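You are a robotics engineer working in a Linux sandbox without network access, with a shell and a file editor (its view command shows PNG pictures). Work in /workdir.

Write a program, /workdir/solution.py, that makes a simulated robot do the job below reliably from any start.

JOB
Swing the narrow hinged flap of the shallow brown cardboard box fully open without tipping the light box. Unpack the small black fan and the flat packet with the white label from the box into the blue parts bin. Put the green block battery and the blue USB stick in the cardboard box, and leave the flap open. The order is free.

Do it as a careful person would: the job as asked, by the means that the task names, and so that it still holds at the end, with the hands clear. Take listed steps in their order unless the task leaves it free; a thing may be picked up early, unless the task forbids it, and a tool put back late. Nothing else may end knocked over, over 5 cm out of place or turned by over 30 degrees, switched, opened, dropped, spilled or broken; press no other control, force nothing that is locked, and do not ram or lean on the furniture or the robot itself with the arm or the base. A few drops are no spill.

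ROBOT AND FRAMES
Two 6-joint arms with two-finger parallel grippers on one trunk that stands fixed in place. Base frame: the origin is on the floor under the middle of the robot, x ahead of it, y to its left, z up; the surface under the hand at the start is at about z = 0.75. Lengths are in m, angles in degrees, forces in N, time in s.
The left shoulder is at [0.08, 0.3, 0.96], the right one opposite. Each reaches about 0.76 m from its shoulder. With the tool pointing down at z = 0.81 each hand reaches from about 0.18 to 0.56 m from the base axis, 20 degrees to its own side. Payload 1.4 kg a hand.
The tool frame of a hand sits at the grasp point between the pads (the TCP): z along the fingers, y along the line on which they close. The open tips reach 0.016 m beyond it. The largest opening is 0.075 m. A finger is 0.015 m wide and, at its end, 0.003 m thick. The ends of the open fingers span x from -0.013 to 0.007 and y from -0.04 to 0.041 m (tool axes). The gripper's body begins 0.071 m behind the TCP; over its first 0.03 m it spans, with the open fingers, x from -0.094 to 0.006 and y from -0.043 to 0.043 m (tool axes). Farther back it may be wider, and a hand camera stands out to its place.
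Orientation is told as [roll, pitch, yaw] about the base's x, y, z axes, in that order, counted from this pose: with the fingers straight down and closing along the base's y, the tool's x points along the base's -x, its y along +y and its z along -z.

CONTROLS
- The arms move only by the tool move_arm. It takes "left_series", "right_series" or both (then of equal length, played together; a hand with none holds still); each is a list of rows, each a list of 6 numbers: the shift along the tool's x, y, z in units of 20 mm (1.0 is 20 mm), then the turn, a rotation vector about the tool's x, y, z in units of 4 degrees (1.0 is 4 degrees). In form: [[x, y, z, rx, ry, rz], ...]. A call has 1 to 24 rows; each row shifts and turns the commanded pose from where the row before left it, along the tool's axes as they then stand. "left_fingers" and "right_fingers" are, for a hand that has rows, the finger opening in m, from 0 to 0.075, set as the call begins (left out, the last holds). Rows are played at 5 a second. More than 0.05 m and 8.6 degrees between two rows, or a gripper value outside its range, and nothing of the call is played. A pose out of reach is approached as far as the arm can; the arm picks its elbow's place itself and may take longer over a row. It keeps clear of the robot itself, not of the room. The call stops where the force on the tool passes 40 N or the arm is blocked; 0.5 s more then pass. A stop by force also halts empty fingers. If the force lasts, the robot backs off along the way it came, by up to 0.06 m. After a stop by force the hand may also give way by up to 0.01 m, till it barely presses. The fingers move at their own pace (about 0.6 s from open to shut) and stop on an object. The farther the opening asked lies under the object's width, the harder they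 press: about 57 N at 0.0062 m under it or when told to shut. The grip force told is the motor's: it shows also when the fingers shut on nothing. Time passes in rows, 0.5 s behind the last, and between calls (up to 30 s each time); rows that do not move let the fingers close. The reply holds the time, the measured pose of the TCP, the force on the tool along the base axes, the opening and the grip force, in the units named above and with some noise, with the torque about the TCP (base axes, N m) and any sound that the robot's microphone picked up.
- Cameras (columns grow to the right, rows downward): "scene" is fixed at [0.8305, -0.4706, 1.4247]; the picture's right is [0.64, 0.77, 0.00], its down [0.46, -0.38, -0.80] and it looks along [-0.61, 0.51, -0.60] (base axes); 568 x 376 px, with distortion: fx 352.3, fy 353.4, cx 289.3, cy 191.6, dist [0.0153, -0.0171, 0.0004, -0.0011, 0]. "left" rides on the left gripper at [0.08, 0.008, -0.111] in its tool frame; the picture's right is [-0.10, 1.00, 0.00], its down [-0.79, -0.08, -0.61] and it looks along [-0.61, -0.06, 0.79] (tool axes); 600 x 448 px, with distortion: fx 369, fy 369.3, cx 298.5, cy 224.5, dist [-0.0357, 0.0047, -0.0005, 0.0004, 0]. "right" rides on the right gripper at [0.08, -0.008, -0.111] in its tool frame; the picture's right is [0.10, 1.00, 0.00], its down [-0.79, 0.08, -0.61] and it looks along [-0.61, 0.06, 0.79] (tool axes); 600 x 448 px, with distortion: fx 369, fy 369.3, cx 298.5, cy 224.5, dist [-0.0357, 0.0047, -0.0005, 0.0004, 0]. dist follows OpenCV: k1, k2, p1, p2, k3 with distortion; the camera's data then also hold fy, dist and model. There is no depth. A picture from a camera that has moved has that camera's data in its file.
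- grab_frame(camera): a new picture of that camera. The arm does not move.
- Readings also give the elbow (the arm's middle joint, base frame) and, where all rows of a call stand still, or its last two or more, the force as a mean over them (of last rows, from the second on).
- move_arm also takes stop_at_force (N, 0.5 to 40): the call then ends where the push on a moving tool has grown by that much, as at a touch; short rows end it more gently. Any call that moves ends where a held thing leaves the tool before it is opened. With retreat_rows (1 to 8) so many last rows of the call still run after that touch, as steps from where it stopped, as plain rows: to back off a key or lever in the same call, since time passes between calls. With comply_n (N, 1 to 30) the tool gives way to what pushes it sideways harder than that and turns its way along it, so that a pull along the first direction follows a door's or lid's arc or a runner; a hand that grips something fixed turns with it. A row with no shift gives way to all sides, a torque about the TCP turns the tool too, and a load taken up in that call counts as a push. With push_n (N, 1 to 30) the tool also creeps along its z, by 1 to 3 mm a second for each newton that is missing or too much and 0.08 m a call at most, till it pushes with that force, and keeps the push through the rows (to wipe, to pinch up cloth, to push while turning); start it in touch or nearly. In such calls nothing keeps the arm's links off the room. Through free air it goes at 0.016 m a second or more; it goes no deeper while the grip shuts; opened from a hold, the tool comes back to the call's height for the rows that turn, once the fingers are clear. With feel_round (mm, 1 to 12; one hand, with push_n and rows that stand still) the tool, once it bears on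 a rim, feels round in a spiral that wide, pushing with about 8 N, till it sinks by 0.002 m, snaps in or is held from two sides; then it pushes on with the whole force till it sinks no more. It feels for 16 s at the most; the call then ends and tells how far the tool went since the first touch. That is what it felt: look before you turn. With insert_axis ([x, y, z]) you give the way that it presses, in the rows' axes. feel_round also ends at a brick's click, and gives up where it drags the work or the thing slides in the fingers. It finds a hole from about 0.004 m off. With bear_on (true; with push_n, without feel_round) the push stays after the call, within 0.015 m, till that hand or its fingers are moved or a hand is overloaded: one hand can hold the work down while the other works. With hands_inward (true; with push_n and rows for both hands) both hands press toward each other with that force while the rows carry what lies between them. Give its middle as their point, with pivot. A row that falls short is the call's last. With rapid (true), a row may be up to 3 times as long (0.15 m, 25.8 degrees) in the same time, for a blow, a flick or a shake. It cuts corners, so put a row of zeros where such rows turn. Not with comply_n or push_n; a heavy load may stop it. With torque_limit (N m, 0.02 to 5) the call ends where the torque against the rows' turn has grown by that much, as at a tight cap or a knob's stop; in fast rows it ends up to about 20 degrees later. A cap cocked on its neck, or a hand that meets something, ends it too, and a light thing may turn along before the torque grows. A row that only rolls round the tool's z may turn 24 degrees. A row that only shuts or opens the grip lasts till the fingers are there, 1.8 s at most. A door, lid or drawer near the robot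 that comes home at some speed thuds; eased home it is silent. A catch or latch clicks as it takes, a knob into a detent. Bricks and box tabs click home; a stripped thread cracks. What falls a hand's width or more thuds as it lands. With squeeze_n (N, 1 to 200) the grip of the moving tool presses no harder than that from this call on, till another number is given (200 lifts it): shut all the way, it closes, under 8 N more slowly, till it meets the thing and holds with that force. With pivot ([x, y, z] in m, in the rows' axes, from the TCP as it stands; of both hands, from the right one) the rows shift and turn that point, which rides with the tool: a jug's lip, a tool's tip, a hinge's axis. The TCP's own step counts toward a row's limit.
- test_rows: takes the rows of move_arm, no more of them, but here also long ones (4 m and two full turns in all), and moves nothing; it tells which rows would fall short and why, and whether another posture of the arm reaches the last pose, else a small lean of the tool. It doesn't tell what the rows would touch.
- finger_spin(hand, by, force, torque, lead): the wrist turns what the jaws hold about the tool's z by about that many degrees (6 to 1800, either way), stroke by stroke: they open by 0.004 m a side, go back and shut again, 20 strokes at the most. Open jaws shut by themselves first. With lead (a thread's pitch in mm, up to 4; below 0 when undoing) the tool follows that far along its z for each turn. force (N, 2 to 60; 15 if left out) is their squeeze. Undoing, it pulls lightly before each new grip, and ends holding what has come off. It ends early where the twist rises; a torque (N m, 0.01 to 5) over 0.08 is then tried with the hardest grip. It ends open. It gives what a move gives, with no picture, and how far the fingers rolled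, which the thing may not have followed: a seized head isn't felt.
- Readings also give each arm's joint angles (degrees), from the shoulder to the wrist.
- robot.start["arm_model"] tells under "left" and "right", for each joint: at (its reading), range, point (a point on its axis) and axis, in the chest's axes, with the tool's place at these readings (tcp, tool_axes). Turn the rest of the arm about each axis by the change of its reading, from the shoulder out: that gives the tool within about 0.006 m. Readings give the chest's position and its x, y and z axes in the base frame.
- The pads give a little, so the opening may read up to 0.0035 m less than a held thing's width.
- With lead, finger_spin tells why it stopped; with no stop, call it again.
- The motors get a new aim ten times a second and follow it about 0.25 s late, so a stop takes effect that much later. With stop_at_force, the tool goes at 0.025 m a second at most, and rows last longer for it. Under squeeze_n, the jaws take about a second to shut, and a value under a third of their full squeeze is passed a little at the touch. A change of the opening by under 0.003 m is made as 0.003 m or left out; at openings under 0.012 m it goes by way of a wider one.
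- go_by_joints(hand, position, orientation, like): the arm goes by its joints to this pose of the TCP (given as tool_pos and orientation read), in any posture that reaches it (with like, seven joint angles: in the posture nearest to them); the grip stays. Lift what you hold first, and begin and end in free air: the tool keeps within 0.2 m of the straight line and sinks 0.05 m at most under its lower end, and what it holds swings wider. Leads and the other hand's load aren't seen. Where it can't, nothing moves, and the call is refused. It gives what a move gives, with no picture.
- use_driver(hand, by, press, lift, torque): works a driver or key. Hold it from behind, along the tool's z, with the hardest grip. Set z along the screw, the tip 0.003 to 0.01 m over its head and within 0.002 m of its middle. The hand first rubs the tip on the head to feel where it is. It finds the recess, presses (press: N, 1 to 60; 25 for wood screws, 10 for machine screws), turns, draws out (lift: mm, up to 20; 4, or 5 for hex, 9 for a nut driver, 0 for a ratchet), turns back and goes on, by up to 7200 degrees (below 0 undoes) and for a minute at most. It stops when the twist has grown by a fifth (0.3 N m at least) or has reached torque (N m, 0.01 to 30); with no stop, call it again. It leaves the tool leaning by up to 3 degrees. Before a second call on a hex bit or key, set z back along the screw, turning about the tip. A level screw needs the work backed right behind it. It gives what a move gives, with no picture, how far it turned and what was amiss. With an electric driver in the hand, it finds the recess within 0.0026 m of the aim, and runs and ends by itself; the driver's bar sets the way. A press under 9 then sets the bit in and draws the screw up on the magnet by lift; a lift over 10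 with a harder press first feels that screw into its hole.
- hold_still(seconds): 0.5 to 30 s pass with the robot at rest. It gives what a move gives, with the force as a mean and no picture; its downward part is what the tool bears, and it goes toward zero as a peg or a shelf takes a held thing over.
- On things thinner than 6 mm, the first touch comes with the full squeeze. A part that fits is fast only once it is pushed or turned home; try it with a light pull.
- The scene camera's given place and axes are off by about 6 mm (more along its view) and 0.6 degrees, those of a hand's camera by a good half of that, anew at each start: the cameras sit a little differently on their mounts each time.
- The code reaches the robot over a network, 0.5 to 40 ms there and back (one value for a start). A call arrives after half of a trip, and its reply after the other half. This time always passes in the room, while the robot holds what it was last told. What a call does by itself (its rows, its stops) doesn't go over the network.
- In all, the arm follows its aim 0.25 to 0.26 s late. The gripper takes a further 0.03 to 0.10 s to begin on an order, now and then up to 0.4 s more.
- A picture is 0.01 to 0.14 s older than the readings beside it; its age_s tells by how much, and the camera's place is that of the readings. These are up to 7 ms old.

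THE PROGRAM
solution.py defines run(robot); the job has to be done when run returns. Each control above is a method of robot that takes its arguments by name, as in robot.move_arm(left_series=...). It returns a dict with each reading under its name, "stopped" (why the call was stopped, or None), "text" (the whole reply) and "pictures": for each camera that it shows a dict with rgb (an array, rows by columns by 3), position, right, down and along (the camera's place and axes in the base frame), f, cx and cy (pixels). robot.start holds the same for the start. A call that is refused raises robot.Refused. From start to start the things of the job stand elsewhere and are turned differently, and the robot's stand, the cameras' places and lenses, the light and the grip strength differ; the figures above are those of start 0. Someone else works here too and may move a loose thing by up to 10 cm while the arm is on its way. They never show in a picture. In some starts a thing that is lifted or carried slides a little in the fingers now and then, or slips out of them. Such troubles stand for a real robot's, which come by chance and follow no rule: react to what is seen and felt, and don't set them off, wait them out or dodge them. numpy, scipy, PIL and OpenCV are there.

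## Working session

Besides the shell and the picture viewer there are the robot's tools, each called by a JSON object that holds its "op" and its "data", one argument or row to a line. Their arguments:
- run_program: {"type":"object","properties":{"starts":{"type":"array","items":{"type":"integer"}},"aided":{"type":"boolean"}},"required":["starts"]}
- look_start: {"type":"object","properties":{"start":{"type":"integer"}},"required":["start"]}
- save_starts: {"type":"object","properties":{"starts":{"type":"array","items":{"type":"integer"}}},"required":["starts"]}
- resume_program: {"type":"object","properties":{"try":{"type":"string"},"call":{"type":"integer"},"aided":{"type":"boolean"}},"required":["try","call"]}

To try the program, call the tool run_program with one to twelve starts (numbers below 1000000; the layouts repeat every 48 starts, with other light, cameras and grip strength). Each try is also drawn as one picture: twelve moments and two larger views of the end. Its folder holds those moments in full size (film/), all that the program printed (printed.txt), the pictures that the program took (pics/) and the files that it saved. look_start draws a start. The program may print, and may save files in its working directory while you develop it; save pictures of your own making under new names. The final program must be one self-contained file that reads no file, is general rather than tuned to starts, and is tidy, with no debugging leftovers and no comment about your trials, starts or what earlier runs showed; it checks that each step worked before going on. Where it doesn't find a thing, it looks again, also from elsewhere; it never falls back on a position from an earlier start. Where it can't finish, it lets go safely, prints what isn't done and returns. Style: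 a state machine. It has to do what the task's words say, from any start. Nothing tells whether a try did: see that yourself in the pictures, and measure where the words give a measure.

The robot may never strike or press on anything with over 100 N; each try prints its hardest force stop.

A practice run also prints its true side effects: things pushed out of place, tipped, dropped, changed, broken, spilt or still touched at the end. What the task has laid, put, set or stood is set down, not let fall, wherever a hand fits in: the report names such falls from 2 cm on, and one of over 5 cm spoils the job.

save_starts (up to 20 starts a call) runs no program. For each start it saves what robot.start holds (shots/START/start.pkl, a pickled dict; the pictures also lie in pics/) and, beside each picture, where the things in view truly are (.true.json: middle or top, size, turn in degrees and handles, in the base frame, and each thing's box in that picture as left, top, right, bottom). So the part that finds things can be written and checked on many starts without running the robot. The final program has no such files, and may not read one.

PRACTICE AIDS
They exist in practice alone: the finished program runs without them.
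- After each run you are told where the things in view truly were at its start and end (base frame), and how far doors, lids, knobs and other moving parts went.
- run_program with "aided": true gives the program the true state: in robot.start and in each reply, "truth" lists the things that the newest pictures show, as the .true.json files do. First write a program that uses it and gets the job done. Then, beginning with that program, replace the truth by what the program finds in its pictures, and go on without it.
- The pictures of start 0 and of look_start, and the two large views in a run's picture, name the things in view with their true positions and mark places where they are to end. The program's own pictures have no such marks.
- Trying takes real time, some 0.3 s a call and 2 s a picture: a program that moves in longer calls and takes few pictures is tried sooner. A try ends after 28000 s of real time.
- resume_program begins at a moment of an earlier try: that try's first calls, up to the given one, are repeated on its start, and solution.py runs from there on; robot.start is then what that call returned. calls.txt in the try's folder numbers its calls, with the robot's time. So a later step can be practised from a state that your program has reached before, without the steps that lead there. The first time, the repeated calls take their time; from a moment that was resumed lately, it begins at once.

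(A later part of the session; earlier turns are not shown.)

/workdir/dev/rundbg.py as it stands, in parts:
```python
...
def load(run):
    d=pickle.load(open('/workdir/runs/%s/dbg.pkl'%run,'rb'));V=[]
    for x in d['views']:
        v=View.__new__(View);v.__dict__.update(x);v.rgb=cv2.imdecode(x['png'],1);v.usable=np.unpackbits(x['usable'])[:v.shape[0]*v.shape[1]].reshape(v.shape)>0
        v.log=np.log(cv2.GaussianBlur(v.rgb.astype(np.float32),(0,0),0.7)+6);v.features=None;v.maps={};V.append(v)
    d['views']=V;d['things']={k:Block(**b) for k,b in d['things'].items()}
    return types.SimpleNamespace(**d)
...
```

View /workdir/runs/038_start261/film.png

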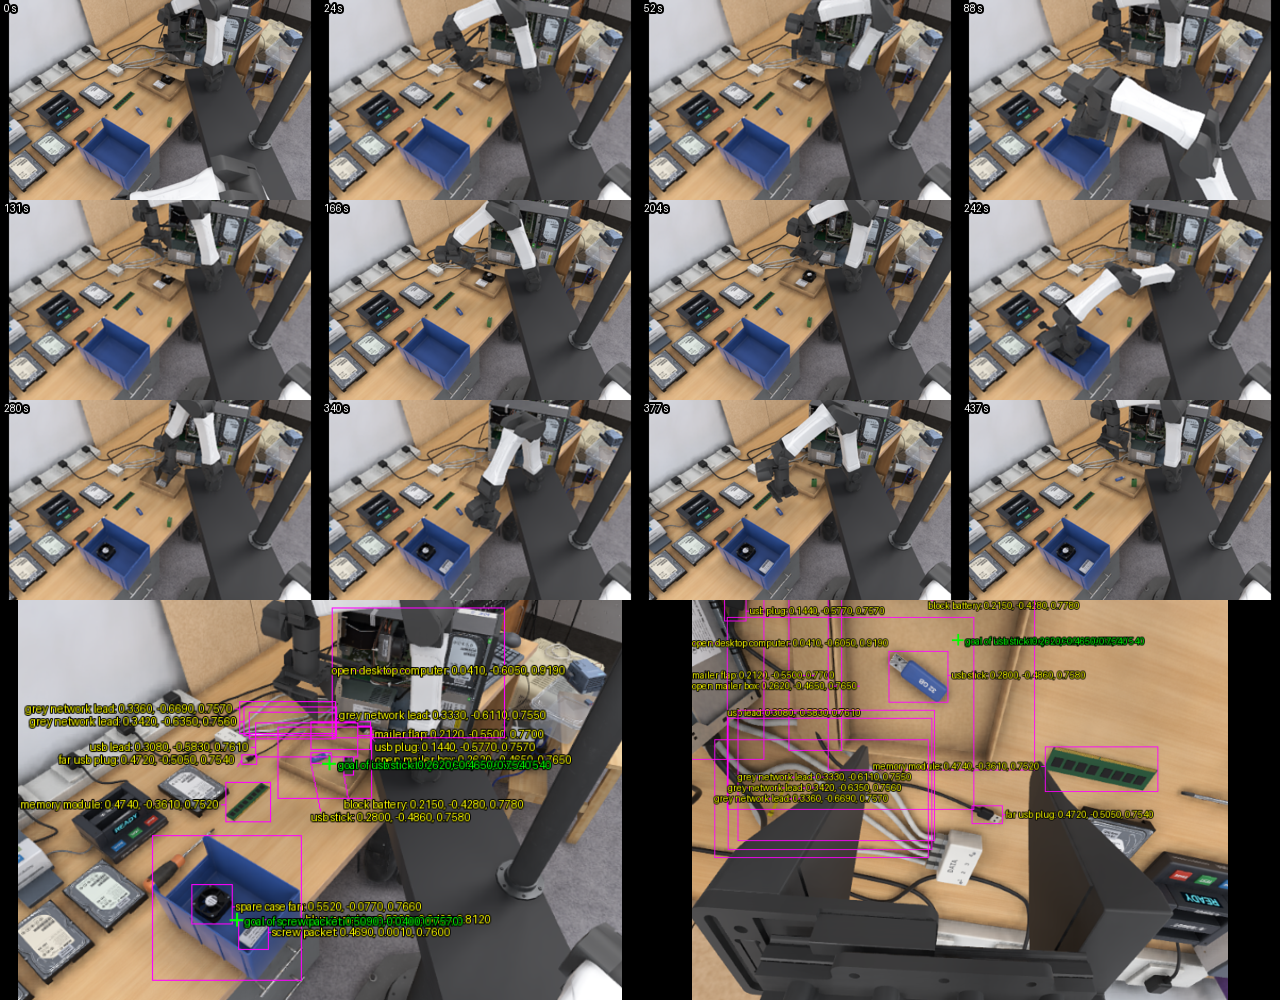

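{"op": "run_program", "data": {
  "starts": [266,267,268,269,270,271],
  "aided": false
}}

```text
start 266: the program ran to its end; ended at 444 s after 184 calls; force stops 0; side effects: none; picture: runs/039_start266/film.png
truly, at the start (base frame, m): mailer flap middle [0.48, -0.183, 0.784], turned to 190.0 degrees (shut 190.0, open 0.0); spare case fan middle [0.456, -0.167, 0.766], turned -88.0 degrees; blue parts bin middle [0.361, 0.231, 0.812], turned 159.0 degrees; screw packet middle [0.465, -0.105, 0.76], turned 0.0 degrees; block battery middle [0.374, 0.035, 0.774], turned -89.0 degrees; open mailer box top [0.465, -0.125, 0.754], turned -90.0 degrees; usb stick middle [0.338, 0.019, 0.754], turned -81.0 degrees; open desktop computer middle [0.407, -0.398, 0.919], turned -161.0 degrees; cross screwdriver middle [0.535, 0.295, 0.765], turned -86.0 degrees; usb plug middle [0.494, -0.283, 0.754], turned -155.0 degrees; open mailer box middle [0.465, -0.125, 0.765], turned -88.0 degrees; hard drive middle [0.592, 0.455, 0.76], turned -89.0 degrees; dock test button middle [0.659, 0.32, 0.777], slid to -0.0 (shut 0.0, open 0.002); dock erase button middle [0.659, 0.275, 0.777], slid to -0.0 (shut 0.0, open 0.002); dock clone button middle [0.659, 0.365, 0.777], slid to -0.0 (shut 0.0, open 0.002); memory module middle [0.54, 0.081, 0.752], turned 2.0 degrees
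truly, at the end (base frame, m): mailer flap middle [0.483, -0.224, 0.77], turned to 0.5 degrees (shut 190.0, open 0.0); spare case fan middle [0.338, 0.175, 0.766], turned -21.0 degrees; blue parts bin middle [0.361, 0.231, 0.812], turned 159.0 degrees; screw packet middle [0.383, 0.299, 0.76], turned 157.0 degrees; block battery middle [0.51, -0.126, 0.778], turned 31.0 degrees; open mailer box top [0.466, -0.126, 0.754], turned -90.0 degrees; usb stick middle [0.432, -0.15, 0.758], turned -119.0 degrees; open desktop computer middle [0.407, -0.398, 0.919], turned -161.0 degrees; disc tray middle [0.254, -0.411, 0.844], slid to 0.0 (shut 0.0, open 0.09); usb plug middle [0.464, -0.311, 0.758], turned -180.0 degrees; open mailer box middle [0.466, -0.126, 0.765], turned -88.0 degrees; usb lead middle [0.576, -0.186, 0.762]; cross screwdriver middle [0.535, 0.295, 0.765], turned -86.0 degrees; grey network lead middle [0.618, -0.196, 0.755]; hard drive middle [0.592, 0.455, 0.76], turned -89.0 degrees; grey network lead middle [0.641, -0.208, 0.756]
truly, parts that move: mailer flap turns from 190 (shut) to 0 (open) degrees: 190 at the start, -0 to 190 on the way, 0.5 at the end; dock test button slides from 0 (shut) to 2 (open) mm: -0 at the start, -0 to -0 on the way, -0 at the end; dock erase button slides from 0 (shut) to 2 (open) mm: -0 at the start, -0 to -0 on the way, -0 at the end; dock clone button slides from 0 (shut) to 2 (open) mm: -0 at the start, -0 to -0 on the way, -0 at the end; disc tray slides from 0 (shut) to 90 (open) mm: 0 at the start, 0 to 0 on the way, 0 at the end
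done

start 267: the program ran to its end; ended at 473 s after 191 calls; force stops 0; side effects: none; picture: runs/039_start267/film.png
truly, at the start (base frame, m): mailer flap middle [0.53, -0.183, 0.784], turned to 190.0 degrees (shut 190.0, open 0.0); spare case fan middle [0.506, -0.167, 0.766], turned -88.0 degrees; blue parts bin middle [0.4, 0.159, 0.812], turned -91.0 degrees; screw packet middle [0.515, -0.105, 0.76], turned 0.0 degrees; block battery middle [0.311, 0.016, 0.774], turned 76.0 degrees; open mailer box top [0.515, -0.125, 0.754], turned -90.0 degrees; usb stick middle [0.507, 0.014, 0.754], turned -141.0 degrees; hard drive middle [0.32, -0.408, 1.009], turned -161.0 degrees; open desktop computer middle [0.457, -0.398, 0.919], turned -161.0 degrees; cross screwdriver middle [0.585, 0.295, 0.765], turned -86.0 degrees; ctrl key middle [0.369, -0.521, 0.767], slid to -0.0 (shut 0.0, open 0.003); shift key middle [0.387, -0.533, 0.768], slid to -0.0 (shut 0.0, open 0.003); usb plug middle [0.544, -0.283, 0.754], turned -155.0 degrees; caps key middle [0.406, -0.53, 0.769], slid to -0.0 (shut 0.0, open 0.003); open mailer box middle [0.515, -0.125, 0.765], turned -88.0 degrees; hard drive middle [0.642, 0.455, 0.76], turned -89.0 degrees
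truly, at the end (base frame, m): mailer flap middle [0.532, -0.228, 0.771], turned to 1.5 degrees (shut 190.0, open 0.0); spare case fan middle [0.381, 0.123, 0.766], turned -86.0 degrees; blue parts bin middle [0.399, 0.159, 0.812], turned -91.0 degrees; screw packet middle [0.377, 0.194, 0.76], turned 0.0 degrees; block battery middle [0.487, -0.134, 0.778], turned 32.0 degrees; open mailer box top [0.516, -0.13, 0.754], turned -90.0 degrees; usb stick middle [0.539, -0.108, 0.758], turned 122.0 degrees; hard drive middle [0.32, -0.408, 1.009], turned -161.0 degrees; disc tray middle [0.304, -0.411, 0.844], slid to 0.0 (shut 0.0, open 0.09); open desktop computer middle [0.457, -0.398, 0.919], turned -161.0 degrees; usb plug middle [0.51, -0.311, 0.757], turned 177.0 degrees; open mailer box middle [0.516, -0.13, 0.765], turned -88.0 degrees; ctrl key middle [0.369, -0.521, 0.767], slid to -0.0 (shut 0.0, open 0.003); shift key middle [0.387, -0.533, 0.768], slid to -0.0 (shut 0.0, open 0.003); caps key middle [0.406, -0.53, 0.769], slid to -0.0 (shut 0.0, open 0.003); keyboard and mouse receiver middle [0.631, -0.361, 1.039], turned -161.0 degrees
truly, parts that move: mailer flap turns from 190 (shut) to 0 (open) degrees: 190 at the start, -0 to 190 on the way, 1.5 at the end; ctrl key slides from 0 (shut) to 3 (open) mm: -0 at the start, -0 to -0 on the way, -0 at the end; shift key slides from 0 (shut) to 3 (open) mm: -0 at the start, -0 to -0 on the way, -0 at the end; caps key slides from 0 (shut) to 3 (open) mm: -0 at the start, -0 to -0 on the way, -0 at the end; dock erase button slides from 0 (shut) to 2 (open) mm: -0 at the start, -0 to -0 on the way, -0 at the end; dock test button slides from 0 (shut) to 2 (open) mm: -0 at the start, -0 to -0 on the way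, -0 at the end; dock clone button slides from 0 (shut) to 2 (open) mm: -0 at the start, -0 to -0 on the way, -0 at the end; disc tray slides from 0 (shut) to 90 (open) mm: 0 at the start, 0 to 0 on the way, 0 at the end
done

start 268: the program ran to its end; ended at 451 s after 183 calls; force stops 0; side effects: none; picture: runs/039_start268/film.png
truly, at the start (base frame, m): mailer flap middle [0.53, -0.183, 0.784], turned to 190.0 degrees (shut 190.0, open 0.0); spare case fan middle [0.506, -0.167, 0.766], turned -88.0 degrees; blue parts bin middle [0.398, 0.3, 0.812], turned 7.0 degrees; screw packet middle [0.515, -0.105, 0.76], turned 0.0 degrees; block battery middle [0.333, 0.088, 0.774], turned 95.0 degrees; open mailer box top [0.515, -0.125, 0.754], turned -90.0 degrees; usb stick middle [0.427, 0.015, 0.754], turned 38.0 degrees; hard drive middle [0.32, -0.408, 1.009], turned -161.0 degrees; open desktop computer middle [0.457, -0.398, 0.919], turned -161.0 degrees; cross screwdriver middle [0.585, 0.295, 0.765], turned -86.0 degrees; ctrl key middle [0.369, -0.521, 0.767], slid to -0.0 (shut 0.0, open 0.003); shift key middle [0.387, -0.533, 0.768], slid to -0.0 (shut 0.0, open 0.003); usb plug middle [0.544, -0.283, 0.754], turned -155.0 degrees; fn key middle [0.367, -0.545, 0.767], slid to -0.0 (shut 0.0, open 0.003); open mailer box middle [0.515, -0.125, 0.765], turned -88.0 degrees; hard drive middle [0.642, 0.455, 0.76], turned -89.0 degrees
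truly, at the end (base frame, m): mailer flap middle [0.538, -0.226, 0.771], turned to 1.8 degrees (shut 190.0, open 0.0); spare case fan middle [0.39, 0.362, 0.766], turned 98.0 degrees; blue parts bin middle [0.398, 0.3, 0.812], turned 7.0 degrees; screw packet middle [0.421, 0.235, 0.76], turned 9.0 degrees; block battery middle [0.504, -0.129, 0.778], turned -179.0 degrees; open mailer box top [0.521, -0.128, 0.754], turned -90.0 degrees; usb stick middle [0.565, -0.133, 0.758], turned -89.0 degrees; hard drive middle [0.32, -0.408, 1.009], turned -161.0 degrees; disc tray middle [0.304, -0.411, 0.844], slid to 0.0 (shut 0.0, open 0.09); open desktop computer middle [0.457, -0.398, 0.919], turned -161.0 degrees; usb plug middle [0.514, -0.311, 0.757], turned -179.0 degrees; open mailer box middle [0.521, -0.128, 0.765], turned -88.0 degrees; ctrl key middle [0.369, -0.521, 0.767], slid to -0.0 (shut 0.0, open 0.003); shift key middle [0.387, -0.533, 0.768], slid to -0.0 (shut 0.0, open 0.003); fn key middle [0.367, -0.545, 0.767], slid to -0.0 (shut 0.0, open 0.003); keyboard and mouse receiver middle [0.631, -0.361, 1.039], turned -161.0 degrees
truly, parts that move: mailer flap turns from 190 (shut) to 0 (open) degrees: 190 at the start, -0 to 190 on the way, 1.8 at the end; ctrl key slides from 0 (shut) to 3 (open) mm: -0 at the start, -0 to -0 on the way, -0 at the end; shift key slides from 0 (shut) to 3 (open) mm: -0 at the start, -0 to -0 on the way, -0 at the end; fn key slides from 0 (shut) to 3 (open) mm: -0 at the start, -0 to -0 on the way, -0 at the end; dock erase button slides from 0 (shut) to 2 (open) mm: -0 at the start, -0 to -0 on the way, -0 at the end; dock test button slides from 0 (shut) to 2 (open) mm: -0 at the start, -0 to -0 on the way,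 -0 at the end; dock clone button slides from 0 (shut) to 2 (open) mm: -0 at the start, -0 to -0 on the way, -0 at the end; disc tray slides from 0 (shut) to 90 (open) mm: 0 at the start, 0 to 0 on the way, 0 at the end
done

start 269: the program ran to its end; ended at 405 s after 174 calls; force stops 0; side effects: none; picture: runs/039_start269/film.png
truly, at the start (base frame, m): mailer flap middle [0.246, -0.504, 0.784], turned to 190.0 degrees (shut 190.0, open 0.0); spare case fan middle [0.24, -0.476, 0.766], turned -133.0 degrees; blue parts bin middle [0.518, -0.042, 0.812], turned -119.0 degrees; screw packet middle [0.29, -0.438, 0.76], turned -45.0 degrees; block battery middle [0.297, -0.191, 0.774], turned -153.0 degrees; open mailer box top [0.276, -0.453, 0.754], turned -135.0 degrees; usb stick middle [0.415, -0.289, 0.754], turned 133.0 degrees; usb plug middle [0.185, -0.585, 0.754], turned 160.0 degrees; open desktop computer middle [0.041, -0.605, 0.919], turned 154.0 degrees; open mailer box middle [0.276, -0.453, 0.765], turned -133.0 degrees; usb lead middle [0.348, -0.543, 0.768]; memory module middle [-0.01, -0.602, 1.001], turned 154.0 degrees; grey network lead middle [0.333, -0.611, 0.755]; keyboard and mouse receiver middle [0.191, -0.702, 1.039], turned 154.0 degrees; grey network lead middle [0.342, -0.635, 0.756]; grey network lead middle [0.336, -0.669, 0.757]
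truly, at the end (base frame, m): mailer flap middle [0.213, -0.549, 0.77], turned to 1.1 degrees (shut 190.0, open 0.0); spare case fan middle [0.458, -0.006, 0.766], turned 149.0 degrees; blue parts bin middle [0.515, -0.041, 0.812], turned -119.0 degrees; screw packet middle [0.537, -0.09, 0.76], turned -29.0 degrees; block battery middle [0.307, -0.5, 0.778], turned 142.0 degrees; open mailer box top [0.263, -0.463, 0.754], turned -130.0 degrees; usb stick middle [0.243, -0.439, 0.758], turned 52.0 degrees; open mailer box middle [0.263, -0.463, 0.765], turned -128.0 degrees; usb lead middle [0.309, -0.582, 0.762]; grey network lead middle [0.333, -0.611, 0.755]; usb plug middle [0.144, -0.578, 0.757], turned 126.0 degrees; keyboard and mouse receiver middle [0.191, -0.702, 1.039], turned 154.0 degrees; open desktop computer middle [0.041, -0.605, 0.919], turned 154.0 degrees; grey network lead middle [0.342, -0.635, 0.756]; far usb plug middle [0.473, -0.504, 0.754], turned 32.0 degrees; memory module middle [0.474, -0.361, 0.752], turned -43.0 degrees
truly, parts that move: mailer flap turns from 190 (shut) to 0 (open) degrees: 190 at the start, -0 to 190 on the way, 1.1 at the end; dock erase button slides from 0 (shut) to 2 (open) mm: -0 at the start, -0 to -0 on the way, -0 at the end; dock test button slides from 0 (shut) to 2 (open) mm: -0 at the start, -0 to -0 on the way, -0 at the end; dock clone button slides from 0 (shut) to 2 (open) mm: -0 at the start, -0 to -0 on the way, -0 at the end; label print button slides from 0 (shut) to 2 (open) mm: -0 at the start, -0 to -0 on the way, -0 at the end
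done

start 270: the program ran to its end; ended at 488 s after 208 calls; force stops 0; side effects: none; picture: runs/039_start270/film.png
truly, at the start (base frame, m): mailer flap middle [0.63, -0.233, 0.784], turned to 190.0 degrees (shut 190.0, open 0.0); spare case fan middle [0.606, -0.217, 0.766], turned -88.0 degrees; blue parts bin middle [0.497, 0.282, 0.812], turned -140.0 degrees; screw packet middle [0.615, -0.155, 0.76], turned 0.0 degrees; block battery middle [0.532, 0.032, 0.774], turned -143.0 degrees; open mailer box top [0.615, -0.175, 0.754], turned -90.0 degrees; usb stick middle [0.547, 0.097, 0.754], turned 50.0 degrees; hard drive middle [0.42, -0.458, 1.009], turned -161.0 degrees; open desktop computer middle [0.557, -0.448, 0.919], turned -161.0 degrees; memory module middle [0.518, -0.482, 1.001], turned -161.0 degrees; usb plug middle [0.644, -0.333, 0.754], turned -155.0 degrees; open mailer box middle [0.615, -0.175, 0.765], turned -88.0 degrees; cross screwdriver middle [0.685, 0.245, 0.765], turned -86.0 degrees; usb lead middle [0.73, -0.188, 0.768]; grey network lead middle [0.768, -0.246, 0.755]; grey network lead middle [0.791, -0.258, 0.756]
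truly, at the end (base frame, m): mailer flap middle [0.637, -0.275, 0.771], turned to 1.8 degrees (shut 190.0, open 0.0); spare case fan middle [0.489, 0.365, 0.766], turned -52.0 degrees; blue parts bin middle [0.528, 0.318, 0.812], turned -140.0 degrees; screw packet middle [0.529, 0.319, 0.76], turned 40.0 degrees; block battery middle [0.57, -0.179, 0.778], turned -85.0 degrees; open mailer box top [0.618, -0.178, 0.754], turned -88.0 degrees; usb stick middle [0.642, -0.163, 0.758], turned -26.0 degrees; hard drive middle [0.42, -0.458, 1.009], turned -161.0 degrees; memory module middle [0.518, -0.482, 1.001], turned -161.0 degrees; open desktop computer middle [0.557, -0.448, 0.919], turned -161.0 degrees; open mailer box middle [0.618, -0.178, 0.765], turned -86.0 degrees; usb plug middle [0.616, -0.36, 0.758], turned -178.0 degrees
truly, parts that move: mailer flap turns from 190 (shut) to 0 (open) degrees: 190 at the start, -0 to 190 on the way, 1.8 at the end; dock clone button slides from 0 (shut) to 2 (open) mm: -0 at the start, -0 to -0 on the way, -0 at the end; dock test button slides from 0 (shut) to 2 (open) mm: -0 at the start, -0 to -0 on the way, -0 at the end; dock erase button slides from 0 (shut) to 2 (open) mm: -0 at the start, -0 to -0 on the way, -0 at the end; top desk pedestal drawer slides from 0 (shut) to 455 (open) mm: 0 at the start, 0 to 0 on the way, 0 at the end
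done

start 271: the program ran to its end; ended at 501 s after 203 calls; force stops 0; side effects: none; picture: runs/039_start271/film.png
truly, at the start (base frame, m): mailer flap middle [0.48, -0.283, 0.784], turned to 190.0 degrees (shut 190.0, open 0.0); spare case fan middle [0.456, -0.267, 0.766], turned -88.0 degrees; blue parts bin middle [0.354, 0.255, 0.812], turned -112.0 degrees; screw packet middle [0.465, -0.205, 0.76], turned 0.0 degrees; block battery middle [0.346, 0.057, 0.774], turned 166.0 degrees; open mailer box top [0.465, -0.225, 0.754], turned -90.0 degrees; usb stick middle [0.372, -0.03, 0.754], turned 24.0 degrees; open mailer box middle [0.465, -0.225, 0.765], turned -88.0 degrees; usb plug middle [0.494, -0.383, 0.754], turned -155.0 degrees; cross screwdriver middle [0.535, 0.195, 0.765], turned -86.0 degrees; open desktop computer middle [0.407, -0.498, 0.919], turned -161.0 degrees; usb lead middle [0.58, -0.238, 0.768]; hard drive middle [0.592, 0.355, 0.76], turned -89.0 degrees; grey network lead middle [0.618, -0.296, 0.755]; hard drive middle [0.27, -0.508, 1.009], turned -161.0 degrees; grey network lead middle [0.641, -0.308, 0.756]
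truly, at the end (base frame, m): mailer flap middle [0.483, -0.322, 0.77], turned to 0.8 degrees (shut 190.0, open 0.0); spare case fan middle [0.293, 0.279, 0.766], turned -113.0 degrees; blue parts bin middle [0.354, 0.255, 0.812], turned -112.0 degrees; screw packet middle [0.349, 0.256, 0.76], turned 161.0 degrees; block battery middle [0.492, -0.225, 0.778], turned 1.0 degrees; open mailer box top [0.467, -0.224, 0.754], turned -90.0 degrees; usb stick middle [0.424, -0.221, 0.758], turned 61.0 degrees; hard drive middle [0.27, -0.508, 1.009], turned -161.0 degrees; open mailer box middle [0.467, -0.224, 0.765], turned -88.0 degrees; open desktop computer middle [0.407, -0.498, 0.919], turned -161.0 degrees; usb plug middle [0.465, -0.412, 0.757], turned -178.0 degrees; usb lead middle [0.576, -0.287, 0.762]; hard drive middle [0.592, 0.355, 0.76], turned -89.0 degrees; hard drive middle [0.593, 0.484, 0.76], turned -91.0 degrees; grey network lead middle [0.618, -0.296, 0.755]; cross screwdriver middle [0.535, 0.195, 0.765], turned -86.0 degrees
truly, parts that move: mailer flap turns from 190 (shut) to 0 (open) degrees: 190 at the start, -0 to 190 on the way, 0.8 at the end; dock erase button slides from 0 (shut) to 2 (open) mm: -0 at the start, -0 to -0 on the way, -0 at the end; dock test button slides from 0 (shut) to 2 (open) mm: -0 at the start, -0 to -0 on the way, -0 at the end; dock clone button slides from 0 (shut) to 2 (open) mm: -0 at the start, -0 to -0 on the way, -0 at the end
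done
```

```bash
cd /workdir && md5sum solution.py && for d in runs/039_*; do echo "== $d: $(cat $d/printed.txt)"; done; ls runs/039_start270 runs/039_start270/pics | head -40; sed -n 1,12p runs/039_start270/calls.txt | cut -c1-260; echo ...; sed -n 95,125p runs/039_start270/calls.txt | cut -c1-260
```

```text
590bdd1b49221ab50a9b7b29fa2ea86d  solution.py
== runs/039_start266: done
== runs/039_start267: done
== runs/039_start268: done
== runs/039_start269: done
== runs/039_start270: done
== runs/039_start271: done
runs/039_start270:
calls.txt
film
film.png
pics
printed.txt
solution.py

runs/039_start270/pics:
000_left.json
000_left.png
000_right.json
000_right.png
000_scene.json
000_scene.png
002_scene.json
002_scene.png
006_scene.json
006_scene.png
009_right.json
009_right.png
011_right.json
011_right.png
013_right.json
013_right.png
017_right.json
017_right.png
020_right.json
020_right.png
022_right.json
022_right.png
025_right.json
025_right.png
027_right.json
027_right.png
033_left.json
033_left.png
035_left.json
035_left.png
039_left.json
1 2.4 s move_arm
2 2.4 s grab_frame
3 9.1 s move_arm
4 11.2 s move_arm
5 11.2 s grab_frame
6 17.5 s move_arm
7 17.5 s grab_frame
8 19.7 s move_arm
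9 19.7 s grab_frame
10 22.1 s move_arm
11 22.1 s grab_frame
12 26.5 s move_arm
...
95 230.0 s grab_frame
96 232.0 s grab_frame
97 234.8 s move_arm
98 238.1 s move_arm
99 240.2 s move_arm
100 242.6 s move_arm
101 243.7 s move_arm
102 247.2 s move_arm
103 248.1 s move_arm
104 248.2 s grab_frame
105 248.2 s grab_frame
106 257.8 s move_arm
107 258.7 s move_arm
108 263.1 s move_arm
109 263.1 s grab_frame
110 266.0 s grab_frame
111 272.0 s move_arm
112 276.1 s move_arm
113 276.2 s grab_frame
114 279.2 s grab_frame
115 282.3 s move_arm
116 282.3 s grab_frame
117 285.3 s move_arm
118 287.6 s move_arm
119 289.2 s move_arm
120 292.1 s move_arm
121 295.1 s move_arm
122 295.1 s grab_frame
123 297.4 s grab_frame
124 299.2 s move_arm
125 301.8 s move_arm
```

View /workdir/runs/039_start270/film.png

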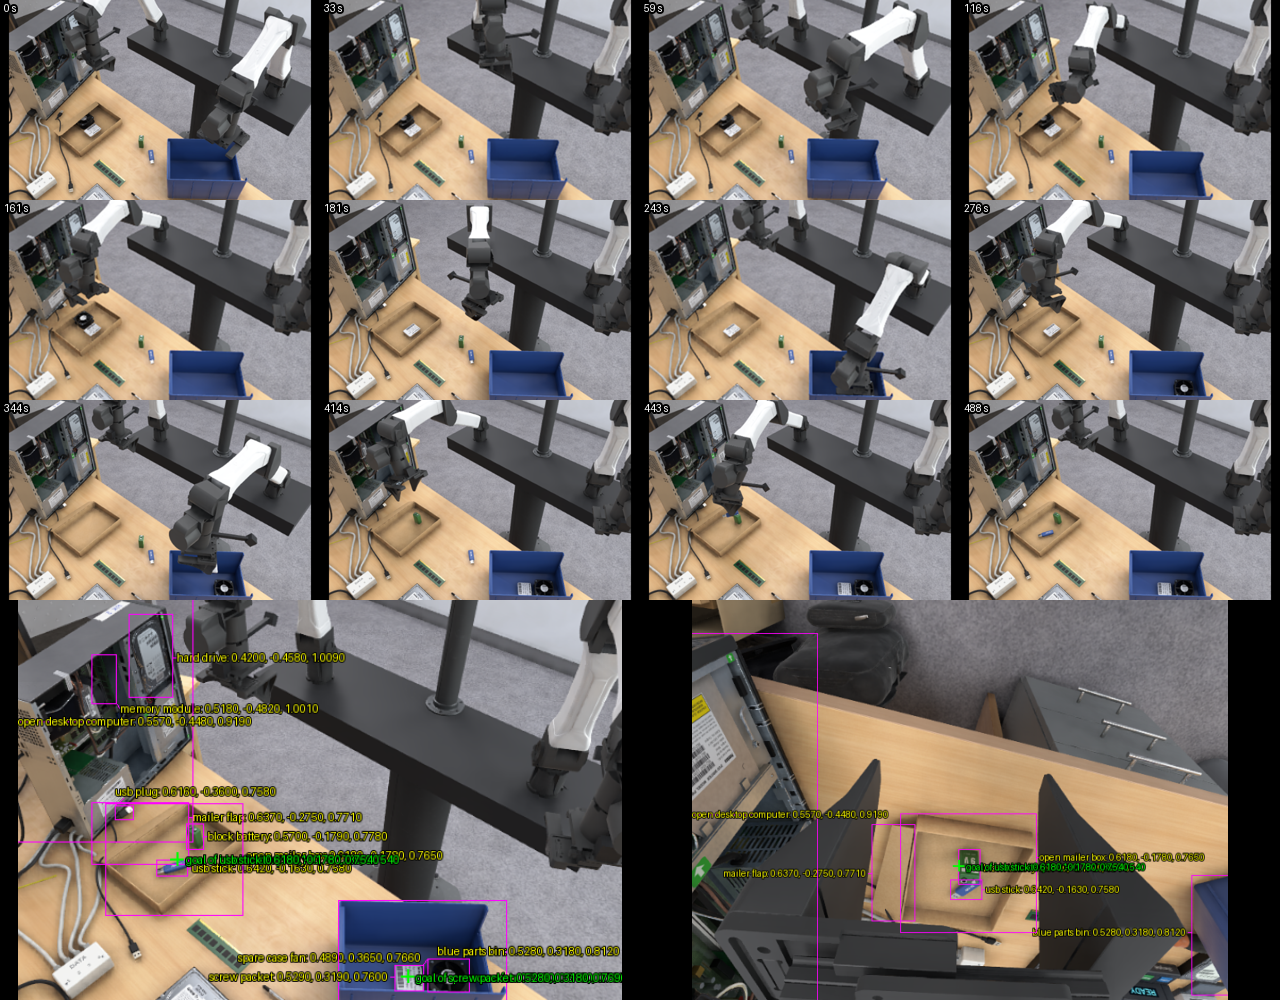

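View /workdir/runs/038_start264/film.png

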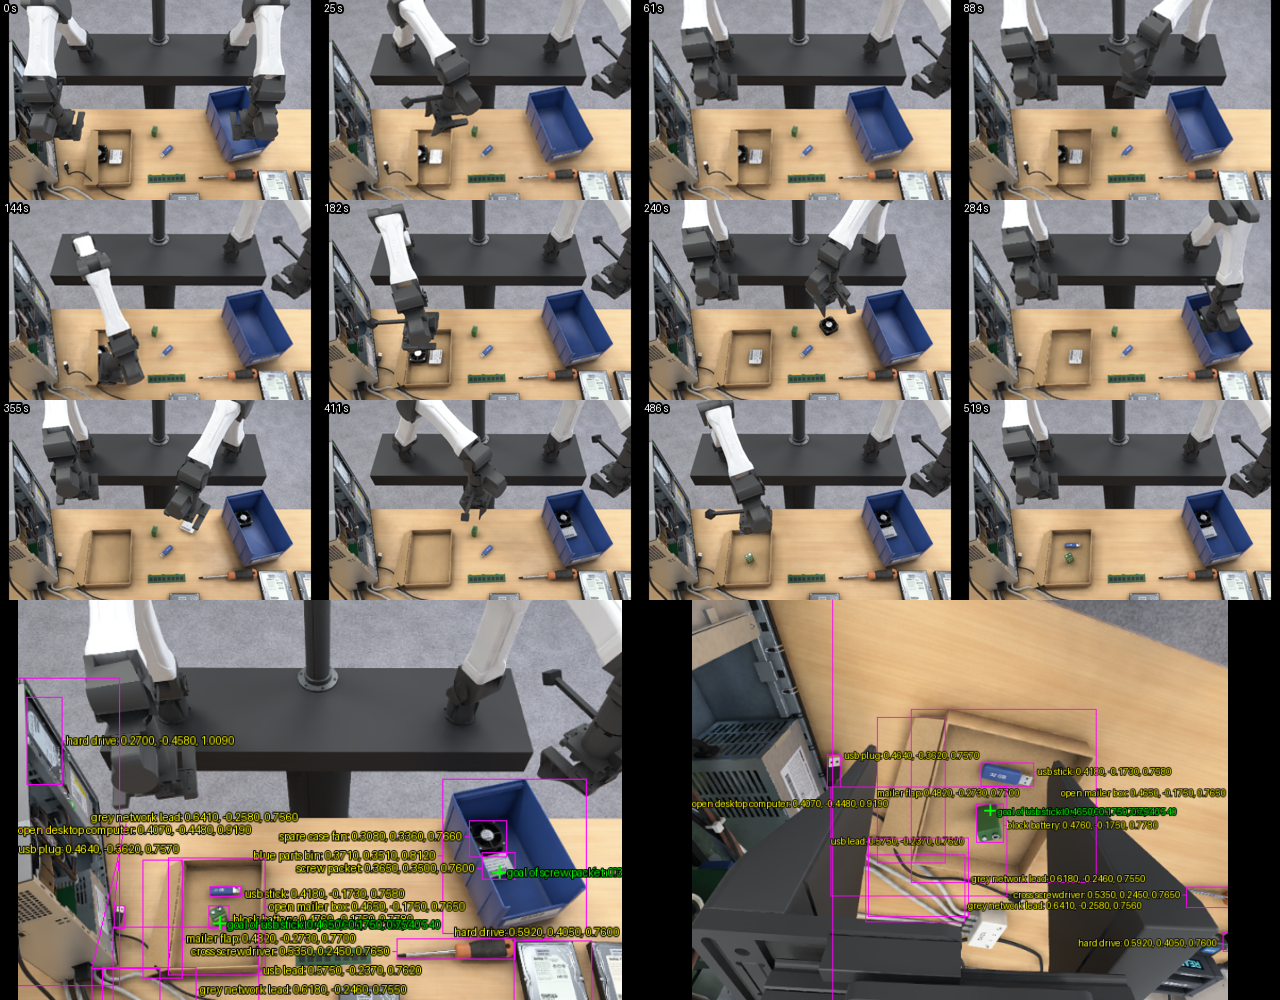

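```bash
cd /workdir && export OMP_NUM_THREADS=1 && cat > dev/plugstrip.py <<'E'
import sys, glob, json, os, numpy as np, cv2
d = sys.argv[1]; P = np.array(eval(sys.argv[2])); out = sys.argv[3]
tiles = []
for f in sorted(glob.glob(d + '/pics/*_scene.png')):
    j = json.load(open(f[:-4] + '.json'))
    im = cv2.imread(f)
    r = P - np.array(j['position'])
    z = r @ np.array(j['along'])
    fx = j.get('f', j.get('fx'))
    u = int(j['cx'] + fx * (r @ np.array(j['right'])) / z); v = int(j['cy'] + fx * (r @ np.array(j['down'])) / z)
    pad = cv2.copyMakeBorder(im, 80, 80, 80, 80, cv2.BORDER_CONSTANT)
    t = cv2.resize(pad[v + 80 - 55:v + 80 + 65, u + 80 - 55:u + 80 + 65], None, fx=2.6, fy=2.6, interpolation=cv2.INTER_CUBIC)
    cv2.putText(t, os.path.basename(f)[:3], (4, 18), 0, 0.6, (0, 255, 255), 2)
    tiles.append(t)
tiles = tiles[:16]
while len(tiles) % 4: tiles.append(np.zeros_like(tiles[0]))
cv2.imwrite(out, np.vstack([np.hstack(tiles[i:i + 4]) for i in range(0, len(tiles), 4)]))
print(len(tiles))
E
python dev/plugstrip.py runs/038_start264 "[0.50,-0.29,0.755]" /tmp/plug264.png; ls runs/038_start264/pics/*_scene.png | xargs -n1 basename | tr '\n' ' '
```

```text
16
000_scene.png 002_scene.png 006_scene.png 054_scene.png 062_scene.png 082_scene.png 093_scene.png 109_scene.png 121_scene.png 132_scene.png 136_scene.png 146_scene.png 160_scene.png 170_scene.png 179_scene.png 184_scene.png 195_scene.png 204_scene.png 207_scene.png 217_scene.png 226_scene.png 
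```

View /tmp/plug264.png

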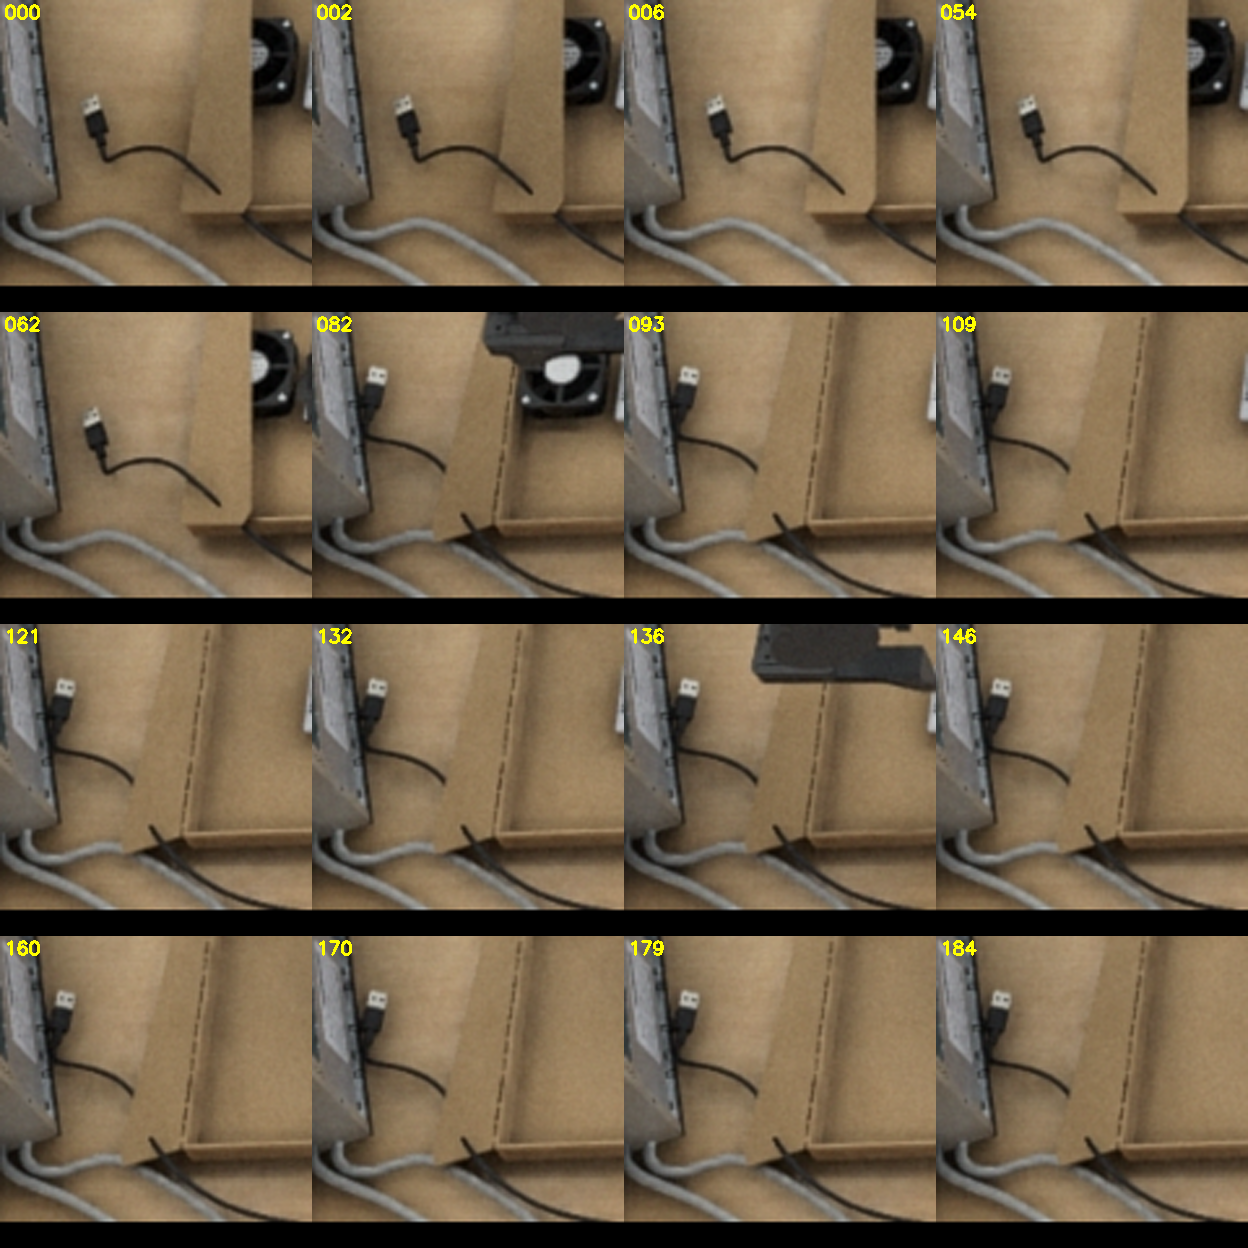

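```bash
cd /workdir && export OMP_NUM_THREADS=1 && wc -l src/*.py && grep -n "def \|^class " src/*.py | sed -n 1,200p
```

```text
   195 src/a_geometry.py
    97 src/b_view.py
   239 src/c_calibration.py
   244 src/d_finding.py
   158 src/e_hands.py
   163 src/f_bench.py
   334 src/g_planning.py
   549 src/h_job.py
  1979 total
src/a_geometry.py:28:class Trouble(Exception):
src/a_geometry.py:34:def turn(vector):
src/a_geometry.py:40:def spin(yaw):
src/a_geometry.py:45:def rotvec(matrix):
src/a_geometry.py:49:def apply(matrix, vector):
src/a_geometry.py:54:def norm(vector):
src/a_geometry.py:58:def combinations(*axes):
src/a_geometry.py:67:class Block:
src/a_geometry.py:74:    def upright(cls, xy, yaw, size, foot=TABLE):
src/a_geometry.py:78:    def yaw(self):
src/a_geometry.py:82:    def foot(self):
src/a_geometry.py:85:    def world(self, local):
src/a_geometry.py:88:    def local(self, world):
src/a_geometry.py:91:    def corners(self):
src/a_geometry.py:94:    def part(self, centre, size, axes=np.eye(3)):
src/a_geometry.py:98:    def grown(self, by):
src/a_geometry.py:101:    def distance(self, points):
src/a_geometry.py:106:    def covers(self, points, margin=0.0):
src/a_geometry.py:111:class Arm:
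src/a_geometry.py:117:    def __init__(self, name, model, chest):
src/a_geometry.py:136:    def chain(self, angles):
src/a_geometry.py:152:    def solve(self, position, axes):
src/a_geometry.py:170:    def pose(self, angles):
src/a_geometry.py:175:    def angles(self, position, axes):
src/a_geometry.py:179:    def slack(self, angles):
src/a_geometry.py:183:    def camera(self, angles):
src/a_geometry.py:188:def finger_outline(opening, side):
src/b_view.py:3:class View:
src/b_view.py:6:    def __init__(self, picture, camera, opening=OPEN):
src/b_view.py:24:    def project(self, points):
src/b_view.py:28:    def ground(self, pixels, height):
src/b_view.py:34:    def silhouette(self, points, margin=0):
src/b_view.py:46:    def without(self, block):
src/b_view.py:52:    def hide_gripper(self, position, axes, held):
src/b_view.py:59:class Grid:
src/b_view.py:62:    def __init__(self, low, high, step):
src/b_view.py:66:    def warp(self, view, image, height):
src/b_view.py:72:    def world(self, pixels, height):
src/b_view.py:76:    def pixel(self, points):
src/b_view.py:79:    def points(self, height):
src/b_view.py:83:def lookup(image, pixels):
src/b_view.py:88:def disc(radius):
src/b_view.py:92:def woody(view):
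src/c_calibration.py:9:def seat_camera(arm, views):
src/c_calibration.py:14:    def expected(origin):
src/c_calibration.py:34:def bench_top(view):
src/c_calibration.py:43:def describe(view, middle):
src/c_calibration.py:60:def match(first, second):
src/c_calibration.py:79:def track(views):
src/c_calibration.py:92:def bench_spots(views, avoid):
src/c_calibration.py:107:    def mean(image):
src/c_calibration.py:130:def on_packet(views, box, points):
src/c_calibration.py:137:class Calibration:
src/c_calibration.py:144:    def __init__(self, arms, views):
src/c_calibration.py:152:    def poses(self, errors):
src/c_calibration.py:165:    def slopes(self):
src/c_calibration.py:174:    def adjust(self, points, seen_by, point, pixels, level, spread, tolerances):
src/c_calibration.py:179:        def blocks(values, index, count):
src/c_calibration.py:214:    def run(self, box):
src/d_finding.py:19:def ramp(value, middle, width):
src/d_finding.py:23:def colour_map(view, colour):
src/d_finding.py:38:def blobs(view, colour, length):
src/d_finding.py:58:def visible(view, grid, height, screens):
src/d_finding.py:71:def merged(views, maps, known):
src/d_finding.py:77:def footprint(views, grid, colour, length, heights, screens):
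src/d_finding.py:91:def best_match(grid, layers, reach, yaws, near, within):
src/d_finding.py:112:def search(layers, reach, steps, turns, near, within):
src/d_finding.py:121:def patch(points, size, step):
src/d_finding.py:126:def outline(points, size, step):
src/d_finding.py:133:def hub_layer(views, height, screens):
src/d_finding.py:135:    def evidence(grid):
src/d_finding.py:139:    def pattern(points, step):
src/d_finding.py:146:def find_upright(views, colour, size, foot, screens, near=None, within=0.12, hub=False):
src/d_finding.py:158:def find_bin(views, screens, near=None, within=0.12, yaw=None):
src/d_finding.py:160:    def evidence(grid):
src/d_finding.py:163:    def inside(points, step):
src/d_finding.py:174:def relief(views, grid, height):
src/d_finding.py:187:def edge(points, start, end, step):
src/d_finding.py:196:def flap_edge(angle):
src/d_finding.py:201:def edge_layer(views, height, corners):
src/d_finding.py:206:def find_box(views, near=None, within=0.12, yaw=None, shut=True):
src/d_finding.py:218:def flap_fits(view, box, angles):
src/d_finding.py:234:def flap_angle(views, box, trust):
src/e_hands.py:10:def gripper_spheres(opening):
src/e_hands.py:22:def surface_points(block):
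src/e_hands.py:26:class Hand(Arm):
src/e_hands.py:29:    def __init__(self, robot, name):
src/e_hands.py:40:    def read(self, reply):
src/e_hands.py:48:    def shut(self):
src/e_hands.py:52:    def picture(self):
src/e_hands.py:60:    def play(self, path, **options):
src/e_hands.py:76:    def anchor(self, share=0.55):
src/e_hands.py:80:    def follow(self, path, step=0.04, **options):
src/e_hands.py:100:    def miss(self, angles):
src/e_hands.py:103:    def above(self, angles):
src/e_hands.py:106:    def fingers(self, opening, **options):
src/e_hands.py:109:    def spheres(self, angles, opening, held=None):
src/e_hands.py:122:    def gaps(self, angles, blocks, opening, held=None, floor=-np.inf):
src/e_hands.py:135:    def rest(self):
src/e_hands.py:140:    def blocks(self, angles, margin=0.025):
src/e_hands.py:150:    def leaning(self, positions, axes):
src/f_bench.py:10:def padded(name, block):
src/f_bench.py:16:class Bench:
src/f_bench.py:19:    def __init__(self):
src/f_bench.py:27:    def mark_backdrop(self, margin=0.0):
src/f_bench.py:33:    def walls(self, name):
src/f_bench.py:39:    def flap_shut(self):
src/f_bench.py:42:    def flap_block(self):
src/f_bench.py:46:    def obstacles(self, *but):
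src/f_bench.py:55:    def container(self, point):
src/f_bench.py:59:    def floor(self, point):
src/f_bench.py:62:    def stowed(self, name):
src/f_bench.py:67:    def screens(self, name):
src/f_bench.py:72:    def search(self, name, views, last, within=0.115):
src/f_bench.py:92:    def search_box(self, view):
src/f_bench.py:107:    def refit(self, name, views):
src/f_bench.py:117:    def locate(self, name, views, anywhere=False, doubt=0.0):
src/f_bench.py:126:    def notice_move(self, name, views, doubt=0.0):
src/f_bench.py:134:    def locate_covered_fan(self, views):
src/f_bench.py:142:    def slide_box(self, place):
src/f_bench.py:149:    def lose(self, name):
src/f_bench.py:153:    def note_clutter(self, view):
src/f_bench.py:158:    def room(self, points, unseen_counts):
src/g_planning.py:11:def crowding(gap):
src/g_planning.py:16:def strain(hand, paths):
src/g_planning.py:22:def cheapest(costs, rest, bound=np.inf, batch=40):
src/g_planning.py:36:def path_gaps(hand, paths, *others, **more):
src/g_planning.py:40:def plan_route(hand, goal, blocks, random):
src/g_planning.py:42:    def trace(bends, count):
src/g_planning.py:47:    def gaps(paths):
src/g_planning.py:50:    def clear(path, least, slope):
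src/g_planning.py:72:def plan_view(hand, target, blocks, random, distance=0.3, toward=UP, unlike=()):
src/g_planning.py:86:    def rest(chosen):
src/g_planning.py:96:class Hold:
src/g_planning.py:106:def ways_up(hand, positions, axes, deep):
src/g_planning.py:115:def plan_grasps(hand, bench, name, other):
src/g_planning.py:142:            def crowded(chosen):
src/g_planning.py:156:def spots(bench, name, goal, receiver):
src/g_planning.py:182:def plan_release(hand, bench, name, body, held, goal, other, lift=0.0, bound=np.inf):
src/g_planning.py:206:    def rest(chosen):
src/g_planning.py:228:def plan_transfer(hand, bench, name, goal, other, lift):
src/g_planning.py:240:def plan_drag(hand, bench, name, other):
src/g_planning.py:263:def flap_stroke(along, lean, last_lean):
src/g_planning.py:277:def plan_flap(hand, bench, other):
src/g_planning.py:298:def clear_of_robot(bench, places, margin):
src/g_planning.py:312:def plan_shift(hand, bench, first, other):
src/h_job.py:11:class Job:
src/h_job.py:14:    def __init__(self, robot):
src/h_job.py:33:    def run(self):
src/h_job.py:48:    def toned(self, view):
src/h_job.py:56:    def overview(self):
src/h_job.py:64:    def look(self, hand):
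src/h_job.py:67:    def look_at(self, point, hand=None, **wishes):
src/h_job.py:78:    def watch(self, *but):
src/h_job.py:85:    def find(self, name):
src/h_job.py:105:    def confirm(self, name):
src/h_job.py:117:    def spot_box(self, scene):
src/h_job.py:136:    def other(self, hand):
src/h_job.py:139:    def move(self, hand, path, step=0.04, **options):
src/h_job.py:144:    def travel(self, hand, angles, *avoid):
src/h_job.py:154:    def park(self, hand):
src/h_job.py:158:    def rise(self, hand, height):
src/h_job.py:166:    def lower(self, hand, path):
src/h_job.py:174:    def press(self, hand, angles):
src/h_job.py:180:    def let_go(self, hand):
src/h_job.py:194:    def survey(self):
src/h_job.py:214:    def calibrate(self):
src/h_job.py:254:    def undone(self):
src/h_job.py:257:    def open_tasks(self):
src/h_job.py:262:    def choose(self):
src/h_job.py:273:    def seek(self):
src/h_job.py:278:    def look_at_flap(self, tilt):
src/h_job.py:283:    def see_box(self):
src/h_job.py:293:    def open_flap(self):
src/h_job.py:320:    def box_is_cramped(self):
src/h_job.py:323:    def shift_box(self):
src/h_job.py:344:    def check_flap(self):
src/h_job.py:356:    def plan(self):
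src/h_job.py:369:    def correct_grasp(self, doubt):
src/h_job.py:384:    def approach(self):
src/h_job.py:408:    def drag(self):
src/h_job.py:435:    def pick(self):
src/h_job.py:451:    def plan_place(self):
src/h_job.py:464:    def carry(self):
src/h_job.py:481:    def place(self):
src/h_job.py:504:    def recover(self):
src/h_job.py:524:    def inspect(self):
src/h_job.py:535:    def leave(self):
src/h_job.py:548:def run(robot):
```

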